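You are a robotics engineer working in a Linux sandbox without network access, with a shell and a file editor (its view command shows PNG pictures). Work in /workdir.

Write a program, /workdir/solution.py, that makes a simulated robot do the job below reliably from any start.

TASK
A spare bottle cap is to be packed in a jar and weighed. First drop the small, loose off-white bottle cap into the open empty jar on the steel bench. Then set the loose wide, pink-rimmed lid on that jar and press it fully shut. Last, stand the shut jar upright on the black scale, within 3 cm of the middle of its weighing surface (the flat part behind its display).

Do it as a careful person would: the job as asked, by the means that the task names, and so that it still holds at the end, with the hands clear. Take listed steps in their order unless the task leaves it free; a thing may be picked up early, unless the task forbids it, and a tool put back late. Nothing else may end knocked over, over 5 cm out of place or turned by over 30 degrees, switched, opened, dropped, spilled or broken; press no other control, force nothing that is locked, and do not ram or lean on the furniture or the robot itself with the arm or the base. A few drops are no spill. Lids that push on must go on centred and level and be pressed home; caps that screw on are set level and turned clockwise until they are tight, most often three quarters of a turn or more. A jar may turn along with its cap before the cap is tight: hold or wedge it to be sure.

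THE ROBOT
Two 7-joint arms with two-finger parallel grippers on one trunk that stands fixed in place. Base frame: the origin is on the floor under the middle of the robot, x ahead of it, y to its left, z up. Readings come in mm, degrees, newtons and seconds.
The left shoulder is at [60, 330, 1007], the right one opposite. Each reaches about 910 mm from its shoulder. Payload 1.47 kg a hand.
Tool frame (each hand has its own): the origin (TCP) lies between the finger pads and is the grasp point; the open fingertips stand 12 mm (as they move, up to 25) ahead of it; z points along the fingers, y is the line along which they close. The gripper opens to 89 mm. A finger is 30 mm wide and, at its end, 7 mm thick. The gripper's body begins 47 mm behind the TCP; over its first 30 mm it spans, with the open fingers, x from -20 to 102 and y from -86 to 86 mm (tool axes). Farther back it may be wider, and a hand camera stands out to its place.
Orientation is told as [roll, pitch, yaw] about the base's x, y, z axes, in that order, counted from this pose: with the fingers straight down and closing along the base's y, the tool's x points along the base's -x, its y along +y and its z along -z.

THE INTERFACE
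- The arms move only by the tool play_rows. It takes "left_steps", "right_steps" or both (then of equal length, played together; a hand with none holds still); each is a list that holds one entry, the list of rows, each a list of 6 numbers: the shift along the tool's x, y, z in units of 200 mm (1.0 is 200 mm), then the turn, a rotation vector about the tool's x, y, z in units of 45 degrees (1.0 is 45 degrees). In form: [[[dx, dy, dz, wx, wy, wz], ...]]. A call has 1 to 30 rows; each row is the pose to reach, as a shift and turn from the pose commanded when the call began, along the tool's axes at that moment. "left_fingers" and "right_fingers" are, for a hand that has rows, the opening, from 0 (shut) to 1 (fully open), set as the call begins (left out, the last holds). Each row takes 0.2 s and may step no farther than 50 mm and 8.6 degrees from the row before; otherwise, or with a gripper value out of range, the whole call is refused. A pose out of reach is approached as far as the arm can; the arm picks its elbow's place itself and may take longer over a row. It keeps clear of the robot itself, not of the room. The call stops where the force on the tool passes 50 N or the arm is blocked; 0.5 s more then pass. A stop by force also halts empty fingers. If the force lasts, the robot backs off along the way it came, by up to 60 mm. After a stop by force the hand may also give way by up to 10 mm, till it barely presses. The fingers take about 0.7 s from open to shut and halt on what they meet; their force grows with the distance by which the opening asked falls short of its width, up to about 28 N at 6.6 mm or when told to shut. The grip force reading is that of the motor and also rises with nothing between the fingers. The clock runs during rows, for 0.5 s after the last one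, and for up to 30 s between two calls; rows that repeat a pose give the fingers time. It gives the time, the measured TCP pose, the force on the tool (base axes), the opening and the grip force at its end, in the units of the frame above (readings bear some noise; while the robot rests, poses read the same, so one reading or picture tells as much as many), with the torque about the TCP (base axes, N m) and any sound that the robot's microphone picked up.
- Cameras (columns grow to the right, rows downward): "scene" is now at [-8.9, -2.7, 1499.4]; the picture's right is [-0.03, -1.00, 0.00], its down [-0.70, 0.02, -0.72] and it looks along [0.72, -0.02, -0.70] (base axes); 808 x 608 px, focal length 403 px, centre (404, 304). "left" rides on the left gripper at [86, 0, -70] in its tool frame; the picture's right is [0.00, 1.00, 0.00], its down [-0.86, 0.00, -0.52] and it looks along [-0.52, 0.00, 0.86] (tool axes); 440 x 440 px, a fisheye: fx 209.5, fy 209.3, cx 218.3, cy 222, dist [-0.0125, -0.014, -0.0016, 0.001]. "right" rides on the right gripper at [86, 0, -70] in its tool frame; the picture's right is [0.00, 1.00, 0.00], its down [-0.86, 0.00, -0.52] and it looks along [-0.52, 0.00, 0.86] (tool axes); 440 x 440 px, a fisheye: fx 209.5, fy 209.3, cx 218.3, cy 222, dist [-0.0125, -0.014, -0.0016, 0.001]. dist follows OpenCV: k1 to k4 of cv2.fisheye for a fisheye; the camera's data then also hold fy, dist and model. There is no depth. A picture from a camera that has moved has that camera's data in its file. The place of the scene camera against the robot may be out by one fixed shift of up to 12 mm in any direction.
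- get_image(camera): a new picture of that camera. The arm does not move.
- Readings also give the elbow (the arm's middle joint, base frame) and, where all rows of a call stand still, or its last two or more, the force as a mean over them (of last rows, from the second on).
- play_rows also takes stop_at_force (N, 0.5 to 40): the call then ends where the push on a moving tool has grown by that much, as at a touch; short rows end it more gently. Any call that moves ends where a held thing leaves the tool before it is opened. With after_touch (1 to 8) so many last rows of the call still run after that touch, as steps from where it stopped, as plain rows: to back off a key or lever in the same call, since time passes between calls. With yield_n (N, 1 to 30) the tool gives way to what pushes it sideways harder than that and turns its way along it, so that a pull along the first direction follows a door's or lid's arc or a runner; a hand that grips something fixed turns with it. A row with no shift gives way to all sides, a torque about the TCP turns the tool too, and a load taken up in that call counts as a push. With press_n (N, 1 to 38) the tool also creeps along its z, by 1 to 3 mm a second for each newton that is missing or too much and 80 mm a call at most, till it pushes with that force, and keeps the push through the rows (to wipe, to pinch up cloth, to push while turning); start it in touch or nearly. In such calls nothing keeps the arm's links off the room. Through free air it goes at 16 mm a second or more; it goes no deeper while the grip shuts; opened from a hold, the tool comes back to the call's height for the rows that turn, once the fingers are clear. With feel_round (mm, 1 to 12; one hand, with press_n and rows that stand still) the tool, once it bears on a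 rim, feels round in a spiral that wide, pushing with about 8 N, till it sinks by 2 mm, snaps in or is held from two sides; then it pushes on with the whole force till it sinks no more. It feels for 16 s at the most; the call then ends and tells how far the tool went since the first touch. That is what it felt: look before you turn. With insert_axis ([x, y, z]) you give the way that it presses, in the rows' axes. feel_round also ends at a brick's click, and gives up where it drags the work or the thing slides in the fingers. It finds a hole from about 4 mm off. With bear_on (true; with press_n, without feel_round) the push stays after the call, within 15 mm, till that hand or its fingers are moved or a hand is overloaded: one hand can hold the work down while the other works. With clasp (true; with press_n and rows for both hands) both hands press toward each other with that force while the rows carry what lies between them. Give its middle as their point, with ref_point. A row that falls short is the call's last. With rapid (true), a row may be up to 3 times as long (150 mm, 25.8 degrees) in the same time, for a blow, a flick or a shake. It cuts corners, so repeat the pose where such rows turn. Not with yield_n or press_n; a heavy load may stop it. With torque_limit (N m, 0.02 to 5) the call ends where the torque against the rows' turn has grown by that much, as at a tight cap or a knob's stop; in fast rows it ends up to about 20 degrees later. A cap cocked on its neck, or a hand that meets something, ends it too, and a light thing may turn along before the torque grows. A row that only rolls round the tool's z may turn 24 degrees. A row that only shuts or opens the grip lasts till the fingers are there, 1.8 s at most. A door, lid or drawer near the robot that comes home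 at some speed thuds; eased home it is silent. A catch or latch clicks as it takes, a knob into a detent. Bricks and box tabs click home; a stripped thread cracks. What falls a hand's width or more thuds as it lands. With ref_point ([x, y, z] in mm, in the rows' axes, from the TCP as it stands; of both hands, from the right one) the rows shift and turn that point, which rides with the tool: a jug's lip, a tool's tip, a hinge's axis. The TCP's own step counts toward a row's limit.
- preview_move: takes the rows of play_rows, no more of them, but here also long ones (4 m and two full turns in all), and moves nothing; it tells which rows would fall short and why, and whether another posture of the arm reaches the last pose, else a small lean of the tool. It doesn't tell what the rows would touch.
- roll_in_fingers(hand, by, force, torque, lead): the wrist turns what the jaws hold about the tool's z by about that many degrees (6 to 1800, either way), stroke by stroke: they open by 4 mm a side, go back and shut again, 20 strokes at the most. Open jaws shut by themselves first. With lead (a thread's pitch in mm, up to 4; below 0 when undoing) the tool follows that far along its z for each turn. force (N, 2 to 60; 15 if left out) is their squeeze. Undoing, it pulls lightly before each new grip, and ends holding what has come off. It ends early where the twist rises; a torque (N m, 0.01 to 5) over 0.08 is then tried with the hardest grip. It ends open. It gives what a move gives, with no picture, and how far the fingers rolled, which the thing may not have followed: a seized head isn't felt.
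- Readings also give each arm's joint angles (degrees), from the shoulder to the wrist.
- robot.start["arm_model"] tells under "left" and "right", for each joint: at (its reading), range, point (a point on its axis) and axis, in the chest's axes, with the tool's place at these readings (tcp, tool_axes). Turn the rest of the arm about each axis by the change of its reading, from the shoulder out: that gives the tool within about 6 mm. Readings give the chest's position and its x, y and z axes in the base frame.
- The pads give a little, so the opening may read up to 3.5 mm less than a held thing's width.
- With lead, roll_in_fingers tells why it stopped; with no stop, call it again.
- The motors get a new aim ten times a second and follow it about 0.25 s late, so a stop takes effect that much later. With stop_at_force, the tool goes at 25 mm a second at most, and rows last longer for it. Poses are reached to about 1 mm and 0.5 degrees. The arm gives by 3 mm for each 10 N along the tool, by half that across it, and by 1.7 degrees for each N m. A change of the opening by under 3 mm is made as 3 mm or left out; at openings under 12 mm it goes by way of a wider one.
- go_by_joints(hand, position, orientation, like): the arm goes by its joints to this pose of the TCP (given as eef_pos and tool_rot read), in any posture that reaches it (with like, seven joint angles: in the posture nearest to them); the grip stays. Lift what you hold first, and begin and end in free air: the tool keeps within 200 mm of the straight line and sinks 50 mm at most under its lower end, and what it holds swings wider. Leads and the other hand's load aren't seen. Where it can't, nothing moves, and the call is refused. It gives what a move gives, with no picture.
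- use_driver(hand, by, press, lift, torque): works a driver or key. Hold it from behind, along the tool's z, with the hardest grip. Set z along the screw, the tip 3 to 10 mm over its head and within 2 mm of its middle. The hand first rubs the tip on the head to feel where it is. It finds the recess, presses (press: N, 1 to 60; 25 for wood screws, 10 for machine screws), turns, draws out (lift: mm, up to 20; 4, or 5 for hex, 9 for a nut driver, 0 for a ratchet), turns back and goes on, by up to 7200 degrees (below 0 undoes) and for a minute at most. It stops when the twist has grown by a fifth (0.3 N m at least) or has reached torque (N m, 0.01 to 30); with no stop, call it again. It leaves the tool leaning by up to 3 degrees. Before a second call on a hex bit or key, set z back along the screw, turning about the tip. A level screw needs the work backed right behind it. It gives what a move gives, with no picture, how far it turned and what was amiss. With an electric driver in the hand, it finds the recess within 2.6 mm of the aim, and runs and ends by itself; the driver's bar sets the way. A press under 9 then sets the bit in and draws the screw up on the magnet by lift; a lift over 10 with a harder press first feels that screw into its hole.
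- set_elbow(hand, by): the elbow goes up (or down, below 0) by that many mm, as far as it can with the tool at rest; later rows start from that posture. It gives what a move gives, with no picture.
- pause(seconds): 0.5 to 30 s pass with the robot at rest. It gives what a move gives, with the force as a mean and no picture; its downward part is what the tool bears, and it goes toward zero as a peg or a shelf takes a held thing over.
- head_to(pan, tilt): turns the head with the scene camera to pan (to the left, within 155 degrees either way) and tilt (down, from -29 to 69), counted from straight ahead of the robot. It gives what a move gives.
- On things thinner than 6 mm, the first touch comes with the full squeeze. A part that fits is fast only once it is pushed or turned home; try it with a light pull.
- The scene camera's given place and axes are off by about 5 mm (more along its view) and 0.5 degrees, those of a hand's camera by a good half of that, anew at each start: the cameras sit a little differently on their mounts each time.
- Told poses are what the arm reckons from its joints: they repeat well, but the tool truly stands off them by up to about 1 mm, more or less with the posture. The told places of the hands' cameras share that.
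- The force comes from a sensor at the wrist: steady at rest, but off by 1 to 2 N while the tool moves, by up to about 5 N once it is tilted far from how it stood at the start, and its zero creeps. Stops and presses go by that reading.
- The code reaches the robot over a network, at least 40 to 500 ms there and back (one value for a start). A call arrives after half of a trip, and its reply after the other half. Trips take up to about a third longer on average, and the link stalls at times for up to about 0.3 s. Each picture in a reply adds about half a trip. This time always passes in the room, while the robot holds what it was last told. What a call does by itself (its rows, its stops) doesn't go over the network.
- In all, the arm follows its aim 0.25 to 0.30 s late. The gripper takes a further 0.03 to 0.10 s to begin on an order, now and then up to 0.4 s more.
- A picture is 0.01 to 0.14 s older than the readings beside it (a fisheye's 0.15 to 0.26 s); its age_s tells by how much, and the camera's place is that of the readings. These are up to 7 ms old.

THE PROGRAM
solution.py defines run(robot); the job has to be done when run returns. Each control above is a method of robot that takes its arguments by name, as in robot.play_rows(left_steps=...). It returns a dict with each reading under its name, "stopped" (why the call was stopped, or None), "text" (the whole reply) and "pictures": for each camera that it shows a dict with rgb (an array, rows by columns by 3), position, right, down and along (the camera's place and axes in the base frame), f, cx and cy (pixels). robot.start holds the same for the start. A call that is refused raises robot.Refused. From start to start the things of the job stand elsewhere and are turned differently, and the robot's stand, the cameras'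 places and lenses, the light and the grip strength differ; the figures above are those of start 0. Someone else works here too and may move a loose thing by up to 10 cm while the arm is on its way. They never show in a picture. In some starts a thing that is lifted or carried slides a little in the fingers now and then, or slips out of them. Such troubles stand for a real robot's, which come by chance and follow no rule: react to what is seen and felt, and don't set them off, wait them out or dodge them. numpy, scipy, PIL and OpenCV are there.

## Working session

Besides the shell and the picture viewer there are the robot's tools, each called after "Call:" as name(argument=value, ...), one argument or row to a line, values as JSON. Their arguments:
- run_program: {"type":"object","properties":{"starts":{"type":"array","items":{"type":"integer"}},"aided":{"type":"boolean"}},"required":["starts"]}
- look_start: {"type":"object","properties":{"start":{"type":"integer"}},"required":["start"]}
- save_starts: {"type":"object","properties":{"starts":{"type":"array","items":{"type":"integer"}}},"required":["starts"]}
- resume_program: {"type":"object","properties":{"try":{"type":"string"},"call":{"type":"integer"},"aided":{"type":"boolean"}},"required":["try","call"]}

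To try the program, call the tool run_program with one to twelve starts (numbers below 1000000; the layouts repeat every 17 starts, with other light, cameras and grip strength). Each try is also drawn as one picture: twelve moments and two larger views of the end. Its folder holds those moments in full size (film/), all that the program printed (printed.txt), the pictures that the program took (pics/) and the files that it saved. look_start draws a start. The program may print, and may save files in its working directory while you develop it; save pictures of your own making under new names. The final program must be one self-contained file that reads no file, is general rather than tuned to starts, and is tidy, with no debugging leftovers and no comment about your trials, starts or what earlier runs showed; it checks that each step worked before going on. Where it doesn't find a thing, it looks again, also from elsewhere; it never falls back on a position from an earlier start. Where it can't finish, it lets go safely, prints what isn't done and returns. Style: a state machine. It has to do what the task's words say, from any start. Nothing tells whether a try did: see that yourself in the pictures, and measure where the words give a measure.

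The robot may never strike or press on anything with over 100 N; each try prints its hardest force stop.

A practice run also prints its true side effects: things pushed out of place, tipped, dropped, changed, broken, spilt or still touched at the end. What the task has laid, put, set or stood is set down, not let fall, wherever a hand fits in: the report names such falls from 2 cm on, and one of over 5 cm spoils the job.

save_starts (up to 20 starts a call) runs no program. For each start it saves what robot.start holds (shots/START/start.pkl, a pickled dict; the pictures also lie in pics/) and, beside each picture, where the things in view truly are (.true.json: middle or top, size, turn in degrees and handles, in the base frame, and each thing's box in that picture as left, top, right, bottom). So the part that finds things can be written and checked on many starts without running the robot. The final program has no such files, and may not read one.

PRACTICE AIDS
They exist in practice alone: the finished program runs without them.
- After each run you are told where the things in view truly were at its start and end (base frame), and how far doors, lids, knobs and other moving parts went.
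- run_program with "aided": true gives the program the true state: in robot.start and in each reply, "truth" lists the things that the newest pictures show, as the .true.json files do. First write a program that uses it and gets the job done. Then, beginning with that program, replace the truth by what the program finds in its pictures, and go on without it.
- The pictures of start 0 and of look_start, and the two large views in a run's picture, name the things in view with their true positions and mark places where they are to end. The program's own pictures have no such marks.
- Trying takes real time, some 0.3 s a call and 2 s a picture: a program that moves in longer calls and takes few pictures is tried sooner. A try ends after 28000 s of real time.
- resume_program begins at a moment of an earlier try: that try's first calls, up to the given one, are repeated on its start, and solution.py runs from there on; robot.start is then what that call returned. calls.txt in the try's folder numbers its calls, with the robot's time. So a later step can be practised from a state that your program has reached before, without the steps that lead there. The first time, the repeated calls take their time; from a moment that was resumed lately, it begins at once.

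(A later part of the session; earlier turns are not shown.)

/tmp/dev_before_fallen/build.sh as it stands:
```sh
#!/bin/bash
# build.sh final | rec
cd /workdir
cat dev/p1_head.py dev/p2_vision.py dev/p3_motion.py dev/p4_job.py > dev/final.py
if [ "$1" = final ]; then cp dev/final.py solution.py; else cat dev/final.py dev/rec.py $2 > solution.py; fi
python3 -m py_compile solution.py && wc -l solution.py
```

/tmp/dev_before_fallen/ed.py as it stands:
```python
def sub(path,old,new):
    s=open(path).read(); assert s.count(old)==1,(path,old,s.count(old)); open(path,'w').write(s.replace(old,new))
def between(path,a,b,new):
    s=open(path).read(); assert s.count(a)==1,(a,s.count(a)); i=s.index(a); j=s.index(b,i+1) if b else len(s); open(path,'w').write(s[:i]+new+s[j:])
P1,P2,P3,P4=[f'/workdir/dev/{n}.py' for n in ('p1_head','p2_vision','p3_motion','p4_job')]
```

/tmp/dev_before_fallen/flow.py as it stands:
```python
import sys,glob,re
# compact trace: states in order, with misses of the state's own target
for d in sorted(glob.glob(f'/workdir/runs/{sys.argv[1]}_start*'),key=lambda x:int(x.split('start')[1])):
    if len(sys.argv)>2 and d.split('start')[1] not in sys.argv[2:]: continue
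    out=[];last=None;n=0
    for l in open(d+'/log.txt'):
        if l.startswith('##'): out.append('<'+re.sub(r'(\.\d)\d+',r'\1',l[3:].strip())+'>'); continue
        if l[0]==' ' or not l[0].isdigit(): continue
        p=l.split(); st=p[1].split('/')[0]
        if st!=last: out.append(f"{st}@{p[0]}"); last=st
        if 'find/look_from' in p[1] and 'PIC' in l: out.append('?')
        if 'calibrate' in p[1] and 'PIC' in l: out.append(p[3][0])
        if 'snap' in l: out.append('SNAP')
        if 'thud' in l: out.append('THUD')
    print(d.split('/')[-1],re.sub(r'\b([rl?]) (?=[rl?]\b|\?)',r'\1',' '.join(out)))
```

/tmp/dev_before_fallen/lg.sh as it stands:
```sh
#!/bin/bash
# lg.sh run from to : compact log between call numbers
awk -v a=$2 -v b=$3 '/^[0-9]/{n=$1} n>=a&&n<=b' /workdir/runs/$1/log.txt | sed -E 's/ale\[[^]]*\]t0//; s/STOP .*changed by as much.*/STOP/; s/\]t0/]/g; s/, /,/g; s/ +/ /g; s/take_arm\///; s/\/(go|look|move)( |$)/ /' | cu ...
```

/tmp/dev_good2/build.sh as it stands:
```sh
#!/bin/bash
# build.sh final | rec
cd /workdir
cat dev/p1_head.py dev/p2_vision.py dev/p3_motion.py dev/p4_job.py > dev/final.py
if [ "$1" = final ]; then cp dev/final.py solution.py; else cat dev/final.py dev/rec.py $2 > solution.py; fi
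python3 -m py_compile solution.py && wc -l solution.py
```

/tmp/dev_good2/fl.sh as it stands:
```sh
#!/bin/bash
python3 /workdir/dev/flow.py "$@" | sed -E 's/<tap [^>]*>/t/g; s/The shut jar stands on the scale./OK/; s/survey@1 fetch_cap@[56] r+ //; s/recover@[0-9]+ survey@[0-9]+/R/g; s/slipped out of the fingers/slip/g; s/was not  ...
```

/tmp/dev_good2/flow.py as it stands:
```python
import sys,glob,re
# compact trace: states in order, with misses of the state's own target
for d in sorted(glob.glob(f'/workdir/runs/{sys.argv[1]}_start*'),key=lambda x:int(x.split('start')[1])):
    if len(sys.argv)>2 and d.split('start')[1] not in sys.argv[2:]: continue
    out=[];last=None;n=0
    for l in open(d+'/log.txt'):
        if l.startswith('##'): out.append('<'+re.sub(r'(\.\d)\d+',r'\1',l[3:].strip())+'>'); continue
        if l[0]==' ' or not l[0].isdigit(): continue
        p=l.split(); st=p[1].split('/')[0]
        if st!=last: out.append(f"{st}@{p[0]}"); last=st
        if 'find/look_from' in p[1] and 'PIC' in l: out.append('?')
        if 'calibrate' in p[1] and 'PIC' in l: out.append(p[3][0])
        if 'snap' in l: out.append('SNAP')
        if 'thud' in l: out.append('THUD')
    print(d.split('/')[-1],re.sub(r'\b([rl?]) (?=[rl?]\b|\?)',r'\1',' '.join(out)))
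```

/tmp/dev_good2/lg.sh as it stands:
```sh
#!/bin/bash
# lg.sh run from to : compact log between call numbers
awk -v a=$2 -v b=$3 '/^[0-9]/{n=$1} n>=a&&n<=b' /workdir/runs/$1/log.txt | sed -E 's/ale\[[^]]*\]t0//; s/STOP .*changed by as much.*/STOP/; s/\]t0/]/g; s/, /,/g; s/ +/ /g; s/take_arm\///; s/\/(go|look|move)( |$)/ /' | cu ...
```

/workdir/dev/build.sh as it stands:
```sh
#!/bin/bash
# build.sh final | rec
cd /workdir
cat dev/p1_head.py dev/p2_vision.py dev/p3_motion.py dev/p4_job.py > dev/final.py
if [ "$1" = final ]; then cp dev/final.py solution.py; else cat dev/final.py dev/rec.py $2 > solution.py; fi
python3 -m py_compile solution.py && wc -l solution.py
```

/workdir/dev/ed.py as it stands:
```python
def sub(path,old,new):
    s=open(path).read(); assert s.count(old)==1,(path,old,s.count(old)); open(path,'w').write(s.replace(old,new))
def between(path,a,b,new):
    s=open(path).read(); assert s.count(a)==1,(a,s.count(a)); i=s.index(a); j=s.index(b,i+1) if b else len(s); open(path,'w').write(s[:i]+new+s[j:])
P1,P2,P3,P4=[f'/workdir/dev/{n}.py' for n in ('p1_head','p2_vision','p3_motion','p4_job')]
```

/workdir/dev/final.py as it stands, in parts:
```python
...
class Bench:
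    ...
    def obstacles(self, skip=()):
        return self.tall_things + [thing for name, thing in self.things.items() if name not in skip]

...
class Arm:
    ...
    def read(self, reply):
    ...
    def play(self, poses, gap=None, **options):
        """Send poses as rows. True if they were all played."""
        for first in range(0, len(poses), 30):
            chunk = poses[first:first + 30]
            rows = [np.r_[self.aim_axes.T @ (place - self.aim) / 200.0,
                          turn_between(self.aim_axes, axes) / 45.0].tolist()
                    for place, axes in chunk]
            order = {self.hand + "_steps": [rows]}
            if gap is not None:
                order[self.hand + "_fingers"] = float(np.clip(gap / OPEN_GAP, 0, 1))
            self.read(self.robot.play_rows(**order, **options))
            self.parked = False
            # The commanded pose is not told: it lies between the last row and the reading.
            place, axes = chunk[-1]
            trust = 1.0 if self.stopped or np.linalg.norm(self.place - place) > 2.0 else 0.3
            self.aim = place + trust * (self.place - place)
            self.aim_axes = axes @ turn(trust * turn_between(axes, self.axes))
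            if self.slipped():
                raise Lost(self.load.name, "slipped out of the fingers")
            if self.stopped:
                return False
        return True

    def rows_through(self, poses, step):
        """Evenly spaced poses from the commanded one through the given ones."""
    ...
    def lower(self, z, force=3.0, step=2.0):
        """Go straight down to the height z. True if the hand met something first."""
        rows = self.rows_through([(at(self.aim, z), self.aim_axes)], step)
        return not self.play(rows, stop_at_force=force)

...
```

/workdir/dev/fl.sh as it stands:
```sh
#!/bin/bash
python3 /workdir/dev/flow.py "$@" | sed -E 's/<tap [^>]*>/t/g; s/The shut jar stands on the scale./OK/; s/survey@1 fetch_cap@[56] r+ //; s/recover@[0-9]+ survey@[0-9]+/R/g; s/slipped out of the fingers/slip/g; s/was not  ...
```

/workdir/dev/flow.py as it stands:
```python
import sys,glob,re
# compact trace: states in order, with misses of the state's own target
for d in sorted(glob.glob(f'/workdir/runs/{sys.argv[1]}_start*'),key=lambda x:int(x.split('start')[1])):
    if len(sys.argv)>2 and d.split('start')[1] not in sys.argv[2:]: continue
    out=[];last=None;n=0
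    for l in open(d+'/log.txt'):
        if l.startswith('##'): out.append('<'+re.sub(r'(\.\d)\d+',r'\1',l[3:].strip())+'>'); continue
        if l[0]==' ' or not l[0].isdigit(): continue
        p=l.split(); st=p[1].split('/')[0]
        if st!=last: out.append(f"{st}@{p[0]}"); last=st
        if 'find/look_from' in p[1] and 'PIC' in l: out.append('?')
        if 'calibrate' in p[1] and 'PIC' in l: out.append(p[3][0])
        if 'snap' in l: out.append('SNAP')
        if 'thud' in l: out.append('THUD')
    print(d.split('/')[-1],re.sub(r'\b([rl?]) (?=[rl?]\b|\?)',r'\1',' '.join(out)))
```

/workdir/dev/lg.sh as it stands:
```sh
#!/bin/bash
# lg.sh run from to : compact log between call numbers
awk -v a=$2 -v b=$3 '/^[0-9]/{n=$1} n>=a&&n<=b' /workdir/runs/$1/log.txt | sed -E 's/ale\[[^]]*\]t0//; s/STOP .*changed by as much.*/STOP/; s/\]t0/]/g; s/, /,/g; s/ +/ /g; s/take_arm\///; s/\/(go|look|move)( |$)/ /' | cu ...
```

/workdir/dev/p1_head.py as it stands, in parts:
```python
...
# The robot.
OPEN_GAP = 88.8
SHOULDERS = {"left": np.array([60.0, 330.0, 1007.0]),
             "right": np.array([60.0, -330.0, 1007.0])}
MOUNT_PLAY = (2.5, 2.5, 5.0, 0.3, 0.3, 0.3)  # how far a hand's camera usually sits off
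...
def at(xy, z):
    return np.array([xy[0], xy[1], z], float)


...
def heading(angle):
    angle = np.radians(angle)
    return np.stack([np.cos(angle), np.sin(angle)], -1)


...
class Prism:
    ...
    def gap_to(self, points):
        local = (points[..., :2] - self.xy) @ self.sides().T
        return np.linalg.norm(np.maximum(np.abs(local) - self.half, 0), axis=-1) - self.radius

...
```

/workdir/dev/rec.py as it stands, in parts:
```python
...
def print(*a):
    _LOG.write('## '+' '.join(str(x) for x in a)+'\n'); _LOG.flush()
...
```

Call:
run_program(
  starts=[140,143,146,148],
  aided=true,
)

```text
start 140: the program ran to its end; ended at 298 s after 193 calls; force stops 1, the hardest at 55 N; side effects: none; picture: runs/022_start140/film.png
truly, at the start (base frame, mm): aloe gel cap middle [570.0, -299.0, 889.0], turned 180.0 degrees; used cream jar middle [622.0, -97.0, 905.0], turned 53.0 degrees; kitchen scale pan top [666.0, 101.0, 898.0], turned -90.0 degrees; aloe gel flip lid middle [570.0, -299.0, 902.0], turned to -0.0 degrees (shut 0.0, open 150.0); kitchen scale tare button middle [562.0, 46.0, 899.0], slid to -0.0 (shut 0.0, open 2.0); lid middle [580.0, -199.0, 885.0], turned 180.0 degrees; lid middle [638.0, -409.0, 1081.0], turned -85.0 degrees; mouthwash bottle middle [638.0, -409.0, 986.0], turned -85.0 degrees; kitchen scale middle [648.0, 101.0, 889.0], turned -90.0 degrees
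truly, at the end (base frame, mm): used cream jar middle [666.0, 99.0, 923.0], turned 70.0 degrees; kitchen scale pan top [666.0, 101.0, 898.0], turned -90.0 degrees; lid middle [638.0, -409.0, 1081.0], turned -85.0 degrees; mouthwash bottle middle [638.0, -409.0, 986.0], turned -85.0 degrees; stacking box middle [678.0, 471.0, 970.0], turned -90.0 degrees
truly, parts that move: aloe gel flip lid turns from 0 (shut) to 150 (open) degrees: -0 at the start, -0 to 0.1 on the way, -0 at the end; kitchen scale tare button slides from 0 (shut) to 2 (open) mm: -0 at the start, -0 to -0 on the way, -0 at the end; shampoo bottle flip lid turns from 0 (shut) to 150 (open) degrees: -0 at the start, -0 to -0 on the way, -0 at the end; right bench drawer slides from 0 (shut) to 360 (open) mm: 0 at the start, 0 to 0 on the way, 0 at the end; middle bench drawer slides from 0 (shut) to 360 (open) mm: 0 at the start, 0 to 0 on the way, 0 at the end

start 143: the program ran to its end; ended at 248 s after 171 calls; force stops 2, the hardest at 52 N; side effects: none; picture: runs/022_start143/film.png
truly, at the start (base frame, mm): aloe gel cap middle [663.0, -160.0, 889.0], turned 180.0 degrees; used cream jar middle [676.0, 37.0, 905.0], turned -80.0 degrees; kitchen scale pan top [759.0, 240.0, 898.0], turned -90.0 degrees; lid middle [731.0, -270.0, 1081.0], turned -85.0 degrees; aloe gel flip lid middle [663.0, -160.0, 902.0], turned to -0.0 degrees (shut 0.0, open 150.0)
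truly, at the end (base frame, mm): used cream jar middle [760.0, 236.0, 923.0], turned -64.0 degrees; kitchen scale pan top [759.0, 240.0, 898.0], turned -90.0 degrees; lid middle [731.0, -270.0, 1081.0], turned -85.0 degrees
truly, parts that move: aloe gel flip lid turns from 0 (shut) to 150 (open) degrees: -0 at the start, -0 to -0 on the way, -0 at the end; shampoo bottle flip lid turns from 0 (shut) to 150 (open) degrees: -0 at the start, -0 to -0 on the way, -0 at the end; right bench drawer slides from 0 (shut) to 360 (open) mm: 0 at the start, 0 to 0 on the way, 0 at the end; middle bench drawer slides from 0 (shut) to 360 (open) mm: 0 at the start, 0 to 0 on the way, 0 at the end; kitchen scale tare button slides from 0 (shut) to 2 (open) mm: -0 at the start, -0 to -0 on the way, -0 at the end; left bench drawer slides from 0 (shut) to 360 (open) mm: 0 at the start, 0 to 0 on the way, 0 at the end

start 146: the program ran to its end; ended at 214 s after 130 calls; force stops 0; side effects: none; picture: runs/022_start146/film.png
truly, at the start (base frame, mm): aloe gel cap middle [570.0, -325.0, 889.0], turned 180.0 degrees; used cream jar middle [615.0, -69.0, 905.0], turned -26.0 degrees; kitchen scale pan top [666.0, 75.0, 898.0], turned -90.0 degrees; aloe gel flip lid middle [570.0, -325.0, 902.0], turned to -0.0 degrees (shut 0.0, open 150.0); lid middle [580.0, -225.0, 885.0], turned 180.0 degrees; lid middle [638.0, -435.0, 1081.0], turned -85.0 degrees; kitchen scale tare button middle [562.0, 20.0, 899.0], slid to -0.0 (shut 0.0, open 2.0); mouthwash bottle middle [638.0, -435.0, 986.0], turned -85.0 degrees
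truly, at the end (base frame, mm): aloe gel cap middle [671.0, 76.0, 911.0], turned -81.0 degrees; used cream jar middle [668.0, 75.0, 923.0], turned -17.0 degrees; kitchen scale pan top [666.0, 75.0, 898.0], turned -90.0 degrees; lid middle [638.0, -435.0, 1081.0], turned -85.0 degrees; mouthwash bottle middle [638.0, -435.0, 986.0], turned -85.0 degrees; stacking box middle [678.0, 445.0, 970.0], turned -90.0 degrees
truly, parts that move: aloe gel flip lid turns from 0 (shut) to 150 (open) degrees: -0 at the start, -0 to 0.1 on the way, -0 at the end; kitchen scale tare button slides from 0 (shut) to 2 (open) mm: -0 at the start, -0 to -0 on the way, -0 at the end; shampoo bottle flip lid turns from 0 (shut) to 150 (open) degrees: -0 at the start, -0 to -0 on the way, -0 at the end; right bench drawer slides from 0 (shut) to 360 (open) mm: 0 at the start, 0 to 0 on the way, 0 at the end; middle bench drawer slides from 0 (shut) to 360 (open) mm: 0 at the start, 0 to 0 on the way, 0 at the end

start 148: the program ran to its end; ended at 288 s after 195 calls; force stops 1, the hardest at 53 N; side effects: none; picture: runs/022_start148/film.png
truly, at the start (base frame, mm): aloe gel cap middle [520.0, -210.0, 889.0], turned 180.0 degrees; used cream jar middle [560.0, 12.0, 905.0], turned 157.0 degrees; kitchen scale pan top [616.0, 190.0, 898.0], turned -90.0 degrees; kitchen scale tare button middle [512.0, 135.0, 899.0], slid to -0.0 (shut 0.0, open 2.0); lid middle [588.0, -320.0, 1081.0], turned -85.0 degrees; aloe gel flip lid middle [520.0, -210.0, 902.0], turned to -0.0 degrees (shut 0.0, open 150.0); kitchen scale middle [598.0, 190.0, 889.0], turned -90.0 degrees; lid middle [530.0, -110.0, 885.0], turned 180.0 degrees; mouthwash bottle middle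 [588.0, -320.0, 986.0], turned -85.0 degrees; shampoo bottle flip lid middle [720.0, -230.0, 1080.0], turned to -0.0 degrees (shut 0.0, open 150.0); shampoo bottle middle [720.0, -230.0, 977.0], turned 180.0 degrees
truly, at the end (base frame, mm): used cream jar middle [614.0, 191.0, 923.0], turned 176.0 degrees; kitchen scale pan top [616.0, 190.0, 898.0], turned -90.0 degrees; lid middle [588.0, -320.0, 1081.0], turned -85.0 degrees; mouthwash bottle middle [588.0, -320.0, 986.0], turned -85.0 degrees; stacking box middle [628.0, 560.0, 970.0], turned -90.0 degrees; lid middle [614.0, 191.0, 946.0], turned -87.0 degrees; kitchen scale tare button middle [512.0, 135.0, 899.0], slid to -0.0 (shut 0.0, open 2.0); shampoo bottle flip lid middle [720.0, -230.0, 1080.0], turned to -0.0 degrees (shut 0.0, open 150.0)
truly, parts that move: kitchen scale tare button slides from 0 (shut) to 2 (open) mm: -0 at the start, -0 to -0 on the way, -0 at the end; aloe gel flip lid turns from 0 (shut) to 150 (open) degrees: -0 at the start, -0 to -0 on the way, -0 at the end; shampoo bottle flip lid turns from 0 (shut) to 150 (open) degrees: -0 at the start, -0 to -0 on the way, -0 at the end; right bench drawer slides from 0 (shut) to 360 (open) mm: 0 at the start, 0 to 0 on the way, 0 at the end; middle bench drawer slides from 0 (shut) to 360 (open) mm: 0 at the start, 0 to 0 on the way, 0 at the end; left bench drawer slides from 0 (shut) to 360 (open) mm: 0 at the start, 0 to 0 on the way, 0 at the end
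```

```bash
cd /workdir; W=900 dev/fl.sh 022 | sed -E 's/ (fetch_jar|set_jar|seat_lid|survey)@[0-9]+/ \1/g'; grep -h weight runs/022_*/log.txt | grep '##' | tr '\n' ' '
```

```text
022_140 <cap slip> find_fallen@39 <fallen cap 4 0.7 [616.2 -31.8 892.5] -9 0.0> take_fallen_cap@47 fetch_lid@68 seat_lid t fetch_lid@88 <weight -0.2> <weight -0.0> seat_lid t _press@111 SNAP fetch_lid@126 <weight -0.1> <weight 0.7> _press@141 fetch_jar lllll set_jar survey <OK> <t 297.7 calls 193>
022_143 fetch_lid@46 seat_lid t fetch_lid@66 <weight 0.1> <weight 0.3> seat_lid t _press@86 SNAP fetch_lid@101 <weight -0.0> <weight 0.5> _press@118 fetch_jar lllll set_jar survey <OK> <t 247.5 calls 171>
022_146 fetch_lid@50 seat_lid t t fetch_lid@76 <weight -0.3> <weight 0.1> _press@91 SNAP fetch_jar set_jar survey <OK> <t 213.0 calls 130>
022_148 fetch_lid@47 seat_lid t t t t t t t t t t t fetch_lid@121 <weight -0.3> <weight -0.0> _press@138 SNAP fetch_jar lllllll set_jar survey <OK> <t 287.3 calls 195>
## weight -0.2 ## weight -0.0 ## weight -0.1 ## weight 0.7 ## weight 0.1 ## weight 0.3 ## weight -0.0 ## weight 0.5 ## weight -0.3 ## weight 0.1 ## weight -0.3 ## weight -0.0 
```

```bash
cd /workdir; dev/lg.sh 022_start143 88 100 230 | grep -v saw | cut -c1-230 | sed -E 's/_press\/press_lid\///'; grep -h 'press_lid/lower' runs/021_*/log.txt | grep -oE 'F\[[^]]*\]' | tr '\n' ' '
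```

```text
88 hover_over t114.8 r [673.3,34.2,963.3] [-0.3,-11.6,12.8] F[0.4,0.5,0.0] g88.3 
89 hover_over/find PIC right cap[678,37,893] lid[676,35,929] jar[676,35,905] 
90 _press/press_lid t116.1 r [685.4,37.2,970.5] [-0.3,-11.6,12.8] F[0.3,0.4,-0.1] g88.3 
91 set_gap t117.5 r [685.6,37.2,971.4] [-0.3,-11.6,12.8] F[0.5,0.4,-0.2] g0.0 
92 _press/press_lid t118.5 r [685.1,37.4,967.3] [-0.3,-11.6,12.8] F[0.3,0.4,-0.1] g0.0 
93 lower t123.0 r [685.6,37.4,961.4] [0.0,-12.2,12.7] F[0.0,0.2,1.8] g0.0 STOP
94 _press/press_lid t124.1 r [684.8,37.2,966.0] [0.1,-11.7,12.7] F[0.4,0.4,-0.1] g0.0 snap
95 lower t130.4 r [684.9,37.3,961.5] [0.2,-12.0,12.5] F[0.4,0.1,2.1] g0.0 STOP
96 _press/press_lid t131.4 r [684.7,36.7,965.9] [-0.3,-11.9,12.6] F[0.5,0.2,0.1] g0.0 
97 lower t138.1 r [685.5,37.1,960.9] [0.3,-13.0,12.4] F[-2.6,-1.4,24.4] g0.0 
98 lower t140.0 r [686.8,37.7,961.6] [0.7,-12.8,12.5] F[-0.2,0.1,3.0] g0.0 STOP d): the force on the tool passed its limit at 52 N (the readings are from after the stop); th 
99 _press/press_lid t141.1 r [685.5,37.4,964.6] [0.7,-13.0,12.5] F[0.3,0.4,-0.3] g0.0 
100 rise t142.3 r [686.2,37.2,985.4] [0.7,-13.0,12.5] F[0.5,0.4,-0.2] g0.0 
F[-0.3, 0.1, 1.6] F[0.2, 0.1, 0.1] F[0.0, -0.5, 1.3] F[0.1, 0.1, 1.0] F[0.1, -0.2, 1.8] F[0.7, 0.4, 1.4] F[-0.2, 0.2, 0.0] F[0.5, 0.0, 0.6] F[-0.2, -0.3, 0.5] F[-0.2, -0.2, 1.1] F[-0.1, 0.0, 1.7] F[-0.1, -0.1, 2.3] F[0.3, -0.1, 0.2] F[-0.2, 0.7, 2.0] 
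```

```bash
cd /workdir/dev; cat > /tmp/e5.py <<'E'
exec(open('/workdir/dev/ed.py').read())
sub(P3,'''        rows = self.rows_through([(at(self.aim, z), self.aim_axes)], step)
''','''        # The force counts from the start of a call, so one call has to cover the whole way.
        step = max(step, (self.aim[2] - z) / (MOST_ROWS - 1))
        rows = self.rows_through([(at(self.aim, z), self.aim_axes)], step)
''')
sub(P3,'''        for first in range(0, len(poses), 30):
            chunk = poses[first:first + 30]
''','''        for first in range(0, len(poses), MOST_ROWS):
            chunk = poses[first:first + MOST_ROWS]
''')
sub(P1,'''OPEN_GAP = 88.8
''','''OPEN_GAP = 88.8
MOST_ROWS = 30                              # in one call
''')
E
python3 /tmp/e5.py; ./build.sh rec; cat > short.sh <<'E'
#!/bin/bash
W=${W:-600} /workdir/dev/fl.sh "$@" | sed -E 's/ (fetch_lid|fetch_jar|set_jar|seat_lid|survey)@[0-9]+//g; s/ l+ / L /g'
E
chmod +x short.sh
```

```text
1657 solution.py
```

Call:
run_program(
  starts=[152,153,154,155,156,157,158,159,160,161,162,163],
)

```text
start 152: the program ran to its end; ended at 164 s after 129 calls; force stops 0; side effects: none; picture: runs/023_start152/film.png
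truly, at the start (base frame, mm): aloe gel cap middle [570.0, -300.0, 889.0], turned 180.0 degrees; used cream jar middle [633.0, -87.0, 905.0], turned 43.0 degrees; kitchen scale pan top [666.0, 100.0, 898.0], turned -90.0 degrees; kitchen scale tare button middle [562.0, 45.0, 899.0], slid to -0.0 (shut 0.0, open 2.0); lid middle [638.0, -410.0, 1081.0], turned -85.0 degrees; kitchen scale middle [648.0, 100.0, 889.0], turned -90.0 degrees; aloe gel flip lid middle [570.0, -300.0, 902.0], turned to -0.0 degrees (shut 0.0, open 150.0); lid middle [580.0, -200.0, 885.0], turned 180.0 degrees
truly, at the end (base frame, mm): used cream jar middle [668.0, 101.0, 923.0], turned 60.0 degrees; kitchen scale pan top [666.0, 100.0, 898.0], turned -90.0 degrees; lid middle [638.0, -410.0, 1081.0], turned -85.0 degrees; mouthwash bottle middle [638.0, -410.0, 986.0], turned -85.0 degrees; stacking box middle [678.0, 470.0, 970.0], turned -90.0 degrees
truly, parts that move: kitchen scale tare button slides from 0 (shut) to 2 (open) mm: -0 at the start, -0 to -0 on the way, -0 at the end; aloe gel flip lid turns from 0 (shut) to 150 (open) degrees: -0 at the start, -0 to -0 on the way, -0 at the end; shampoo bottle flip lid turns from 0 (shut) to 150 (open) degrees: -0 at the start, -0 to -0 on the way, -0 at the end; right bench drawer slides from 0 (shut) to 360 (open) mm: 0 at the start, 0 to 0 on the way, 0 at the end; middle bench drawer slides from 0 (shut) to 360 (open) mm: 0 at the start, 0 to 0 on the way, 0 at the end

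start 153: the program ran to its end; ended at 240 s after 148 calls; force stops 0; side effects: none; picture: runs/023_start153/film.png
truly, at the start (base frame, mm): aloe gel cap middle [570.0, -252.0, 889.0], turned 180.0 degrees; used cream jar middle [547.0, -4.0, 905.0], turned -95.0 degrees; kitchen scale pan top [666.0, 148.0, 898.0], turned -90.0 degrees; lid middle [638.0, -362.0, 1081.0], turned -85.0 degrees; kitchen scale tare button middle [562.0, 93.0, 899.0], slid to -0.0 (shut 0.0, open 2.0); aloe gel flip lid middle [570.0, -252.0, 902.0], turned to -0.0 degrees (shut 0.0, open 150.0); lid middle [580.0, -152.0, 885.0], turned 180.0 degrees; mouthwash bottle middle [638.0, -362.0, 986.0], turned -85.0 degrees; kitchen scale middle [648.0, 148.0, 889.0], turned -90.0 degrees
truly, at the end (base frame, mm): used cream jar middle [666.0, 148.0, 923.0], turned -77.0 degrees; kitchen scale pan top [666.0, 148.0, 898.0], turned -90.0 degrees; lid middle [638.0, -362.0, 1081.0], turned -85.0 degrees; mouthwash bottle middle [638.0, -362.0, 986.0], turned -85.0 degrees; stacking box middle [678.0, 518.0, 970.0], turned -90.0 degrees
truly, parts that move: kitchen scale tare button slides from 0 (shut) to 2 (open) mm: -0 at the start, -0 to -0 on the way, -0 at the end; aloe gel flip lid turns from 0 (shut) to 150 (open) degrees: -0 at the start, -0 to -0 on the way, -0 at the end; shampoo bottle flip lid turns from 0 (shut) to 150 (open) degrees: -0 at the start, -0 to -0 on the way, -0 at the end; right bench drawer slides from 0 (shut) to 360 (open) mm: 0 at the start, 0 to 0 on the way, 0 at the end; middle bench drawer slides from 0 (shut) to 360 (open) mm: 0 at the start, 0 to 0 on the way, 0 at the end

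start 154: the program ran to its end; ended at 203 s after 120 calls; force stops 0; side effects: none; picture: runs/023_start154/film.png
truly, at the start (base frame, mm): aloe gel cap middle [570.0, -260.0, 889.0], turned 180.0 degrees; used cream jar middle [585.0, -23.0, 905.0], turned -134.0 degrees; kitchen scale pan top [666.0, 140.0, 898.0], turned -90.0 degrees; kitchen scale tare button middle [562.0, 85.0, 899.0], slid to -0.0 (shut 0.0, open 2.0); lid middle [638.0, -370.0, 1081.0], turned -85.0 degrees; kitchen scale middle [648.0, 140.0, 889.0], turned -90.0 degrees; aloe gel flip lid middle [570.0, -260.0, 902.0], turned to -0.0 degrees (shut 0.0, open 150.0); lid middle [580.0, -160.0, 885.0], turned 180.0 degrees; mouthwash bottle middle [638.0, -370.0, 986.0], turned -85.0 degrees
truly, at the end (base frame, mm): used cream jar middle [667.0, 139.0, 923.0], turned -117.0 degrees; kitchen scale pan top [666.0, 140.0, 898.0], turned -90.0 degrees; lid middle [638.0, -370.0, 1081.0], turned -85.0 degrees; mouthwash bottle middle [638.0, -370.0, 986.0], turned -85.0 degrees; stacking box middle [678.0, 510.0, 970.0], turned -90.0 degrees
truly, parts that move: kitchen scale tare button slides from 0 (shut) to 2 (open) mm: -0 at the start, -0 to -0 on the way, -0 at the end; aloe gel flip lid turns from 0 (shut) to 150 (open) degrees: -0 at the start, -0 to -0 on the way, -0 at the end; shampoo bottle flip lid turns from 0 (shut) to 150 (open) degrees: -0 at the start, -0 to -0 on the way, -0 at the end; right bench drawer slides from 0 (shut) to 360 (open) mm: 0 at the start, 0 to 0 on the way, 0 at the end; middle bench drawer slides from 0 (shut) to 360 (open) mm: 0 at the start, 0 to 0 on the way, 0 at the end

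start 155: the program ran to its end; ended at 163 s after 130 calls; force stops 0; side effects: none; picture: runs/023_start155/film.png
truly, at the start (base frame, mm): aloe gel cap middle [570.0, -289.0, 889.0], turned 180.0 degrees; used cream jar middle [618.0, -31.0, 905.0], turned -109.0 degrees; kitchen scale pan top [666.0, 111.0, 898.0], turned -90.0 degrees; lid middle [580.0, -189.0, 885.0], turned 180.0 degrees; aloe gel flip lid middle [570.0, -289.0, 902.0], turned to -0.0 degrees (shut 0.0, open 150.0); kitchen scale tare button middle [562.0, 56.0, 899.0], slid to -0.0 (shut 0.0, open 2.0); lid middle [638.0, -399.0, 1081.0], turned -85.0 degrees; mouthwash bottle middle [638.0, -399.0, 986.0], turned -85.0 degrees; kitchen scale middle [648.0, 111.0, 889.0], turned -90.0 degrees; shampoo bottle flip lid middle [770.0, -309.0, 1080.0], turned to -0.0 degrees (shut 0.0, open 150.0)
truly, at the end (base frame, mm): used cream jar middle [667.0, 113.0, 923.0], turned -93.0 degrees; kitchen scale pan top [666.0, 111.0, 898.0], turned -90.0 degrees; lid middle [638.0, -399.0, 1081.0], turned -85.0 degrees; mouthwash bottle middle [638.0, -399.0, 986.0], turned -85.0 degrees; stacking box middle [678.0, 481.0, 970.0], turned -90.0 degrees
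truly, parts that move: aloe gel flip lid turns from 0 (shut) to 150 (open) degrees: -0 at the start, -0 to -0 on the way, -0 at the end; kitchen scale tare button slides from 0 (shut) to 2 (open) mm: -0 at the start, -0 to -0 on the way, -0 at the end; shampoo bottle flip lid turns from 0 (shut) to 150 (open) degrees: -0 at the start, -0 to -0 on the way, -0 at the end; right bench drawer slides from 0 (shut) to 360 (open) mm: 0 at the start, 0 to 0 on the way, 0 at the end; middle bench drawer slides from 0 (shut) to 360 (open) mm: 0 at the start, 0 to 0 on the way, 0 at the end

start 156: the program ran to its end; ended at 172 s after 120 calls; force stops 0; side effects: none; picture: runs/023_start156/film.png
truly, at the start (base frame, mm): aloe gel cap middle [620.0, -221.0, 889.0], turned 180.0 degrees; used cream jar middle [631.0, 42.0, 905.0], turned 175.0 degrees; kitchen scale pan top [716.0, 179.0, 898.0], turned -90.0 degrees; lid middle [688.0, -331.0, 1081.0], turned -85.0 degrees; aloe gel flip lid middle [620.0, -221.0, 902.0], turned to -0.0 degrees (shut 0.0, open 150.0); lid middle [630.0, -121.0, 885.0], turned 180.0 degrees
truly, at the end (base frame, mm): used cream jar middle [716.0, 176.0, 923.0], turned -172.0 degrees; kitchen scale pan top [716.0, 179.0, 898.0], turned -90.0 degrees; lid middle [688.0, -331.0, 1081.0], turned -85.0 degrees; mouthwash bottle middle [688.0, -331.0, 986.0], turned -85.0 degrees
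truly, parts that move: aloe gel flip lid turns from 0 (shut) to 150 (open) degrees: -0 at the start, -0 to -0 on the way, -0 at the end; shampoo bottle flip lid turns from 0 (shut) to 150 (open) degrees: -0 at the start, -0 to -0 on the way, -0 at the end; right bench drawer slides from 0 (shut) to 360 (open) mm: 0 at the start, 0 to 0 on the way, 0 at the end; middle bench drawer slides from 0 (shut) to 360 (open) mm: 0 at the start, 0 to 0 on the way, 0 at the end; kitchen scale tare button slides from 0 (shut) to 2 (open) mm: -0 at the start, -0 to -0 on the way, -0 at the end

start 157: the program ran to its end; ended at 176 s after 123 calls; force stops 0; side effects: none; picture: runs/023_start157/film.png
truly, at the start (base frame, mm): aloe gel cap middle [570.0, -299.0, 889.0], turned 180.0 degrees; used cream jar middle [622.0, -97.0, 905.0], turned 53.0 degrees; kitchen scale pan top [666.0, 101.0, 898.0], turned -90.0 degrees; kitchen scale tare button middle [562.0, 46.0, 899.0], slid to -0.0 (shut 0.0, open 2.0); lid middle [638.0, -409.0, 1081.0], turned -85.0 degrees; aloe gel flip lid middle [570.0, -299.0, 902.0], turned to -0.0 degrees (shut 0.0, open 150.0); kitchen scale middle [648.0, 101.0, 889.0], turned -90.0 degrees; lid middle [580.0, -199.0, 885.0], turned 180.0 degrees; mouthwash bottle middle [638.0, -409.0, 986.0], turned -85.0 degrees
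truly, at the end (base frame, mm): used cream jar middle [664.0, 99.0, 923.0], turned 79.0 degrees; kitchen scale pan top [666.0, 101.0, 898.0], turned -90.0 degrees; lid middle [638.0, -409.0, 1081.0], turned -85.0 degrees; mouthwash bottle middle [638.0, -409.0, 986.0], turned -85.0 degrees; stacking box middle [678.0, 471.0, 970.0], turned -90.0 degrees
truly, parts that move: kitchen scale tare button slides from 0 (shut) to 2 (open) mm: -0 at the start, -0 to -0 on the way, -0 at the end; aloe gel flip lid turns from 0 (shut) to 150 (open) degrees: -0 at the start, -0 to -0 on the way, -0 at the end; shampoo bottle flip lid turns from 0 (shut) to 150 (open) degrees: -0 at the start, -0 to -0 on the way, -0 at the end; right bench drawer slides from 0 (shut) to 360 (open) mm: 0 at the start, 0 to 0 on the way, 0 at the end; middle bench drawer slides from 0 (shut) to 360 (open) mm: 0 at the start, 0 to 0 on the way, 0 at the end

start 158: the program ran to its end; ended at 168 s after 116 calls; force stops 0; side effects: none; picture: runs/023_start158/film.png
truly, at the start (base frame, mm): aloe gel cap middle [570.0, -321.0, 889.0], turned 180.0 degrees; used cream jar middle [616.0, -78.0, 905.0], turned 116.0 degrees; kitchen scale pan top [666.0, 79.0, 898.0], turned -90.0 degrees; kitchen scale tare button middle [562.0, 24.0, 899.0], slid to -0.0 (shut 0.0, open 2.0); kitchen scale middle [648.0, 79.0, 889.0], turned -90.0 degrees; lid middle [638.0, -431.0, 1081.0], turned -85.0 degrees; lid middle [580.0, -221.0, 885.0], turned 180.0 degrees; aloe gel flip lid middle [570.0, -321.0, 902.0], turned to -0.0 degrees (shut 0.0, open 150.0)
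truly, at the end (base frame, mm): aloe gel cap middle [665.0, 80.0, 911.0], turned -82.0 degrees; used cream jar middle [667.0, 80.0, 923.0], turned 125.0 degrees; kitchen scale pan top [666.0, 79.0, 898.0], turned -90.0 degrees; lid middle [638.0, -431.0, 1081.0], turned -85.0 degrees; mouthwash bottle middle [638.0, -431.0, 986.0], turned -85.0 degrees; stacking box middle [678.0, 449.0, 970.0], turned -90.0 degrees
truly, parts that move: kitchen scale tare button slides from 0 (shut) to 2 (open) mm: -0 at the start, -0 to -0 on the way, -0 at the end; aloe gel flip lid turns from 0 (shut) to 150 (open) degrees: -0 at the start, -0 to -0 on the way, -0 at the end; shampoo bottle flip lid turns from 0 (shut) to 150 (open) degrees: -0 at the start, -0 to -0 on the way, -0 at the end; right bench drawer slides from 0 (shut) to 360 (open) mm: 0 at the start, 0 to 0 on the way, 0 at the end; middle bench drawer slides from 0 (shut) to 360 (open) mm: 0 at the start, 0 to 0 on the way, 0 at the end

start 159: the program ran to its end; ended at 167 s after 120 calls; force stops 0; side effects: none; picture: runs/023_start159/film.png
truly, at the start (base frame, mm): aloe gel cap middle [620.0, -243.0, 889.0], turned 180.0 degrees; used cream jar middle [591.0, -49.0, 905.0], turned 127.0 degrees; kitchen scale pan top [716.0, 157.0, 898.0], turned -90.0 degrees; kitchen scale tare button middle [612.0, 102.0, 899.0], slid to -0.0 (shut 0.0, open 2.0)
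truly, at the end (base frame, mm): used cream jar middle [718.0, 160.0, 923.0], turned 146.0 degrees; kitchen scale pan top [716.0, 157.0, 898.0], turned -90.0 degrees; lid middle [688.0, -353.0, 1081.0], turned -85.0 degrees; mouthwash bottle middle [688.0, -353.0, 986.0], turned -85.0 degrees
truly, parts that move: kitchen scale tare button slides from 0 (shut) to 2 (open) mm: -0 at the start, -0 to -0 on the way, -0 at the end; aloe gel flip lid turns from 0 (shut) to 150 (open) degrees: -0 at the start, -0 to -0 on the way, -0 at the end; shampoo bottle flip lid turns from 0 (shut) to 150 (open) degrees: -0 at the start, -0 to -0 on the way, -0 at the end; right bench drawer slides from 0 (shut) to 360 (open) mm: 0 at the start, 0 to 0 on the way, 0 at the end; middle bench drawer slides from 0 (shut) to 360 (open) mm: 0 at the start, 0 to 0 on the way, 0 at the end

start 160: the program ran to its end; ended at 189 s after 124 calls; force stops 0; side effects: none; picture: runs/023_start160/film.png
truly, at the start (base frame, mm): aloe gel cap middle [663.0, -160.0, 889.0], turned 180.0 degrees; used cream jar middle [676.0, 37.0, 905.0], turned -80.0 degrees; kitchen scale pan top [759.0, 240.0, 898.0], turned -90.0 degrees; kitchen scale tare button middle [655.0, 185.0, 899.0], slid to -0.0 (shut 0.0, open 2.0); lid middle [731.0, -270.0, 1081.0], turned -85.0 degrees; aloe gel flip lid middle [663.0, -160.0, 902.0], turned to -0.0 degrees (shut 0.0, open 150.0)
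truly, at the end (base frame, mm): used cream jar middle [758.0, 239.0, 923.0], turned -62.0 degrees; kitchen scale pan top [759.0, 240.0, 898.0], turned -90.0 degrees; lid middle [731.0, -270.0, 1081.0], turned -85.0 degrees
truly, parts that move: kitchen scale tare button slides from 0 (shut) to 2 (open) mm: -0 at the start, -0 to -0 on the way, -0 at the end; aloe gel flip lid turns from 0 (shut) to 150 (open) degrees: -0 at the start, -0 to -0 on the way, -0 at the end; shampoo bottle flip lid turns from 0 (shut) to 150 (open) degrees: -0 at the start, -0 to -0 on the way, -0 at the end; right bench drawer slides from 0 (shut) to 360 (open) mm: 0 at the start, 0 to 0 on the way, 0 at the end; middle bench drawer slides from 0 (shut) to 360 (open) mm: 0 at the start, 0 to 0 on the way, 0 at the end; left bench drawer slides from 0 (shut) to 360 (open) mm: 0 at the start, 0 to 0 on the way, 0 at the end

start 161: the program ran to its end; ended at 160 s after 118 calls; force stops 0; side effects: none; picture: runs/023_start161/film.png
truly, at the start (base frame, mm): aloe gel cap middle [570.0, -295.0, 889.0], turned 180.0 degrees; used cream jar middle [583.0, -52.0, 905.0], turned 33.0 degrees; kitchen scale pan top [666.0, 105.0, 898.0], turned -90.0 degrees; kitchen scale tare button middle [562.0, 50.0, 899.0], slid to -0.0 (shut 0.0, open 2.0); kitchen scale middle [648.0, 105.0, 889.0], turned -90.0 degrees; lid middle [638.0, -405.0, 1081.0], turned -85.0 degrees; aloe gel flip lid middle [570.0, -295.0, 902.0], turned to -0.0 degrees (shut 0.0, open 150.0); lid middle [580.0, -195.0, 885.0], turned 180.0 degrees; mouthwash bottle middle [638.0, -405.0, 986.0], turned -85.0 degrees
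truly, at the end (base frame, mm): used cream jar middle [666.0, 105.0, 923.0], turned 49.0 degrees; kitchen scale pan top [666.0, 105.0, 898.0], turned -90.0 degrees; lid middle [638.0, -405.0, 1081.0], turned -85.0 degrees; mouthwash bottle middle [638.0, -405.0, 986.0], turned -85.0 degrees; stacking box middle [678.0, 475.0, 970.0], turned -90.0 degrees
truly, parts that move: kitchen scale tare button slides from 0 (shut) to 2 (open) mm: -0 at the start, -0 to -0 on the way, -0 at the end; aloe gel flip lid turns from 0 (shut) to 150 (open) degrees: -0 at the start, -0 to -0 on the way, -0 at the end; shampoo bottle flip lid turns from 0 (shut) to 150 (open) degrees: -0 at the start, -0 to -0 on the way, -0 at the end; right bench drawer slides from 0 (shut) to 360 (open) mm: 0 at the start, 0 to 0 on the way, 0 at the end; middle bench drawer slides from 0 (shut) to 360 (open) mm: 0 at the start, 0 to 0 on the way, 0 at the end

start 162: the program ran to its end; ended at 168 s after 120 calls; force stops 0; side effects: none; picture: runs/023_start162/film.png
truly, at the start (base frame, mm): aloe gel cap middle [570.0, -255.0, 889.0], turned 180.0 degrees; used cream jar middle [608.0, -28.0, 905.0], turned 84.0 degrees; kitchen scale pan top [666.0, 145.0, 898.0], turned -90.0 degrees; lid middle [638.0, -365.0, 1081.0], turned -85.0 degrees; kitchen scale tare button middle [562.0, 90.0, 899.0], slid to -0.0 (shut 0.0, open 2.0); aloe gel flip lid middle [570.0, -255.0, 902.0], turned to -0.0 degrees (shut 0.0, open 150.0); lid middle [580.0, -155.0, 885.0], turned 180.0 degrees; mouthwash bottle middle [638.0, -365.0, 986.0], turned -85.0 degrees; kitchen scale middle [648.0, 145.0, 889.0], turned -90.0 degrees; shampoo bottle flip lid middle [770.0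, -275.0, 1080.0], turned to -0.0 degrees (shut 0.0, open 150.0)
truly, at the end (base frame, mm): used cream jar middle [665.0, 142.0, 923.0], turned 100.0 degrees; kitchen scale pan top [666.0, 145.0, 898.0], turned -90.0 degrees; lid middle [638.0, -365.0, 1081.0], turned -85.0 degrees; mouthwash bottle middle [638.0, -365.0, 986.0], turned -85.0 degrees; stacking box middle [678.0, 515.0, 970.0], turned -90.0 degrees
truly, parts that move: kitchen scale tare button slides from 0 (shut) to 2 (open) mm: -0 at the start, -0 to -0 on the way, -0 at the end; aloe gel flip lid turns from 0 (shut) to 150 (open) degrees: -0 at the start, -0 to -0 on the way, -0 at the end; shampoo bottle flip lid turns from 0 (shut) to 150 (open) degrees: -0 at the start, -0 to -0 on the way, -0 at the end; right bench drawer slides from 0 (shut) to 360 (open) mm: 0 at the start, 0 to 0 on the way, 0 at the end; middle bench drawer slides from 0 (shut) to 360 (open) mm: 0 at the start, 0 to 0 on the way, 0 at the end

start 163: the program ran to its end; ended at 142 s after 101 calls; force stops 0; side effects: none; picture: runs/023_start163/film.png
truly, at the start (base frame, mm): aloe gel cap middle [570.0, -325.0, 889.0], turned 180.0 degrees; used cream jar middle [615.0, -69.0, 905.0], turned -26.0 degrees; kitchen scale pan top [666.0, 75.0, 898.0], turned -90.0 degrees; kitchen scale tare button middle [562.0, 20.0, 899.0], slid to -0.0 (shut 0.0, open 2.0); kitchen scale middle [648.0, 75.0, 889.0], turned -90.0 degrees; aloe gel flip lid middle [570.0, -325.0, 902.0], turned to -0.0 degrees (shut 0.0, open 150.0); lid middle [580.0, -225.0, 885.0], turned 180.0 degrees; lid middle [638.0, -435.0, 1081.0], turned -85.0 degrees; mouthwash bottle middle [638.0, -435.0,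 986.0], turned -85.0 degrees
truly, at the end (base frame, mm): aloe gel cap middle [669.0, 76.0, 911.0], turned -82.0 degrees; used cream jar middle [668.0, 75.0, 923.0], turned -18.0 degrees; kitchen scale pan top [666.0, 75.0, 898.0], turned -90.0 degrees; lid middle [638.0, -435.0, 1081.0], turned -85.0 degrees; mouthwash bottle middle [638.0, -435.0, 986.0], turned -85.0 degrees; stacking box middle [678.0, 445.0, 970.0], turned -90.0 degrees
truly, parts that move: kitchen scale tare button slides from 0 (shut) to 2 (open) mm: -0 at the start, -0 to -0 on the way, -0 at the end; aloe gel flip lid turns from 0 (shut) to 150 (open) degrees: -0 at the start, -0 to 0.1 on the way, -0 at the end; shampoo bottle flip lid turns from 0 (shut) to 150 (open) degrees: -0 at the start, -0 to -0 on the way, -0 at the end; right bench drawer slides from 0 (shut) to 360 (open) mm: 0 at the start, 0 to 0 on the way, 0 at the end; middle bench drawer slides from 0 (shut) to 360 (open) mm: 0 at the start, 0 to 0 on the way, 0 at the end
```

```bash
cd /workdir; dev/short.sh 023
```

```text
023_152 t t t SNAP L <OK> <t 164.1 calls 129>
023_153 t t t t t t SNAP L <OK> <t 239.1 calls 148>
023_154 t SNAP L <OK> <t 202.6 calls 120>
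023_155 t t SNAP L <OK> <t 163.3 calls 130>
023_156 t SNAP L <OK> <t 171.5 calls 120>
023_157 t SNAP L <OK> <t 175.3 calls 123>
023_158 fetch_cap@5 rrrrrrr? t t t t SNAP <OK> <t 167.7 calls 116>
023_159 t SNAP L <OK> <t 166.2 calls 120>
023_160 t t t SNAP L <OK> <t 188.9 calls 124>
023_161 t SNAP L <OK> <t 160.2 calls 118>
023_162 t SNAP L <OK> <t 167.3 calls 120>
023_163 t SNAP <OK> <t 141.6 calls 101>
```

```bash
cd /workdir/dev; cat > fault3.py <<'E'
# ---- practice only: remembered places are shifted as if the things had been moved
_RNG=np.random.default_rng(); _DONE=set()
def _shifted(state,names):
    f=getattr(Job,state)
    def g(self):
        if state not in _DONE and _RNG.random()<0.6:
            B=self.bench; T=B.things
            for _ in range(200):
                d=_RNG.uniform(50,100)*heading(_RNG.uniform(0,360)); xy=T[names[0]].xy+d
                rest=[o for o in B.obstacles(names+(('cap',) if state!='fetch_cap' else ()))]
                if 470<xy[0]<800 and (names[0]=='scale' or min(o.gap_to(xy) for o in rest)>T[names[0]].radius+5):
                    for n in names:
                        if n in T: T[n].xy=T[n].xy+d
                    print('SHIFT',state,d.round()); break
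        _DONE.add(state)
        return f(self)
    g.__code__=g.__code__.replace(co_name=state)
    setattr(Job,state,g)
for _s,_n in dict(fetch_cap=('cap',),drop_cap=('jar',),check_cap=('jar',),fetch_lid=('lid',),seat_lid=('jar',),press_lid=('lid','jar'),fetch_jar=('lid','jar'),set_jar=('scale',)).items(): _shifted(_s,_n)
E
./build.sh rec dev/fault3.py
```

```text
1676 solution.py
```

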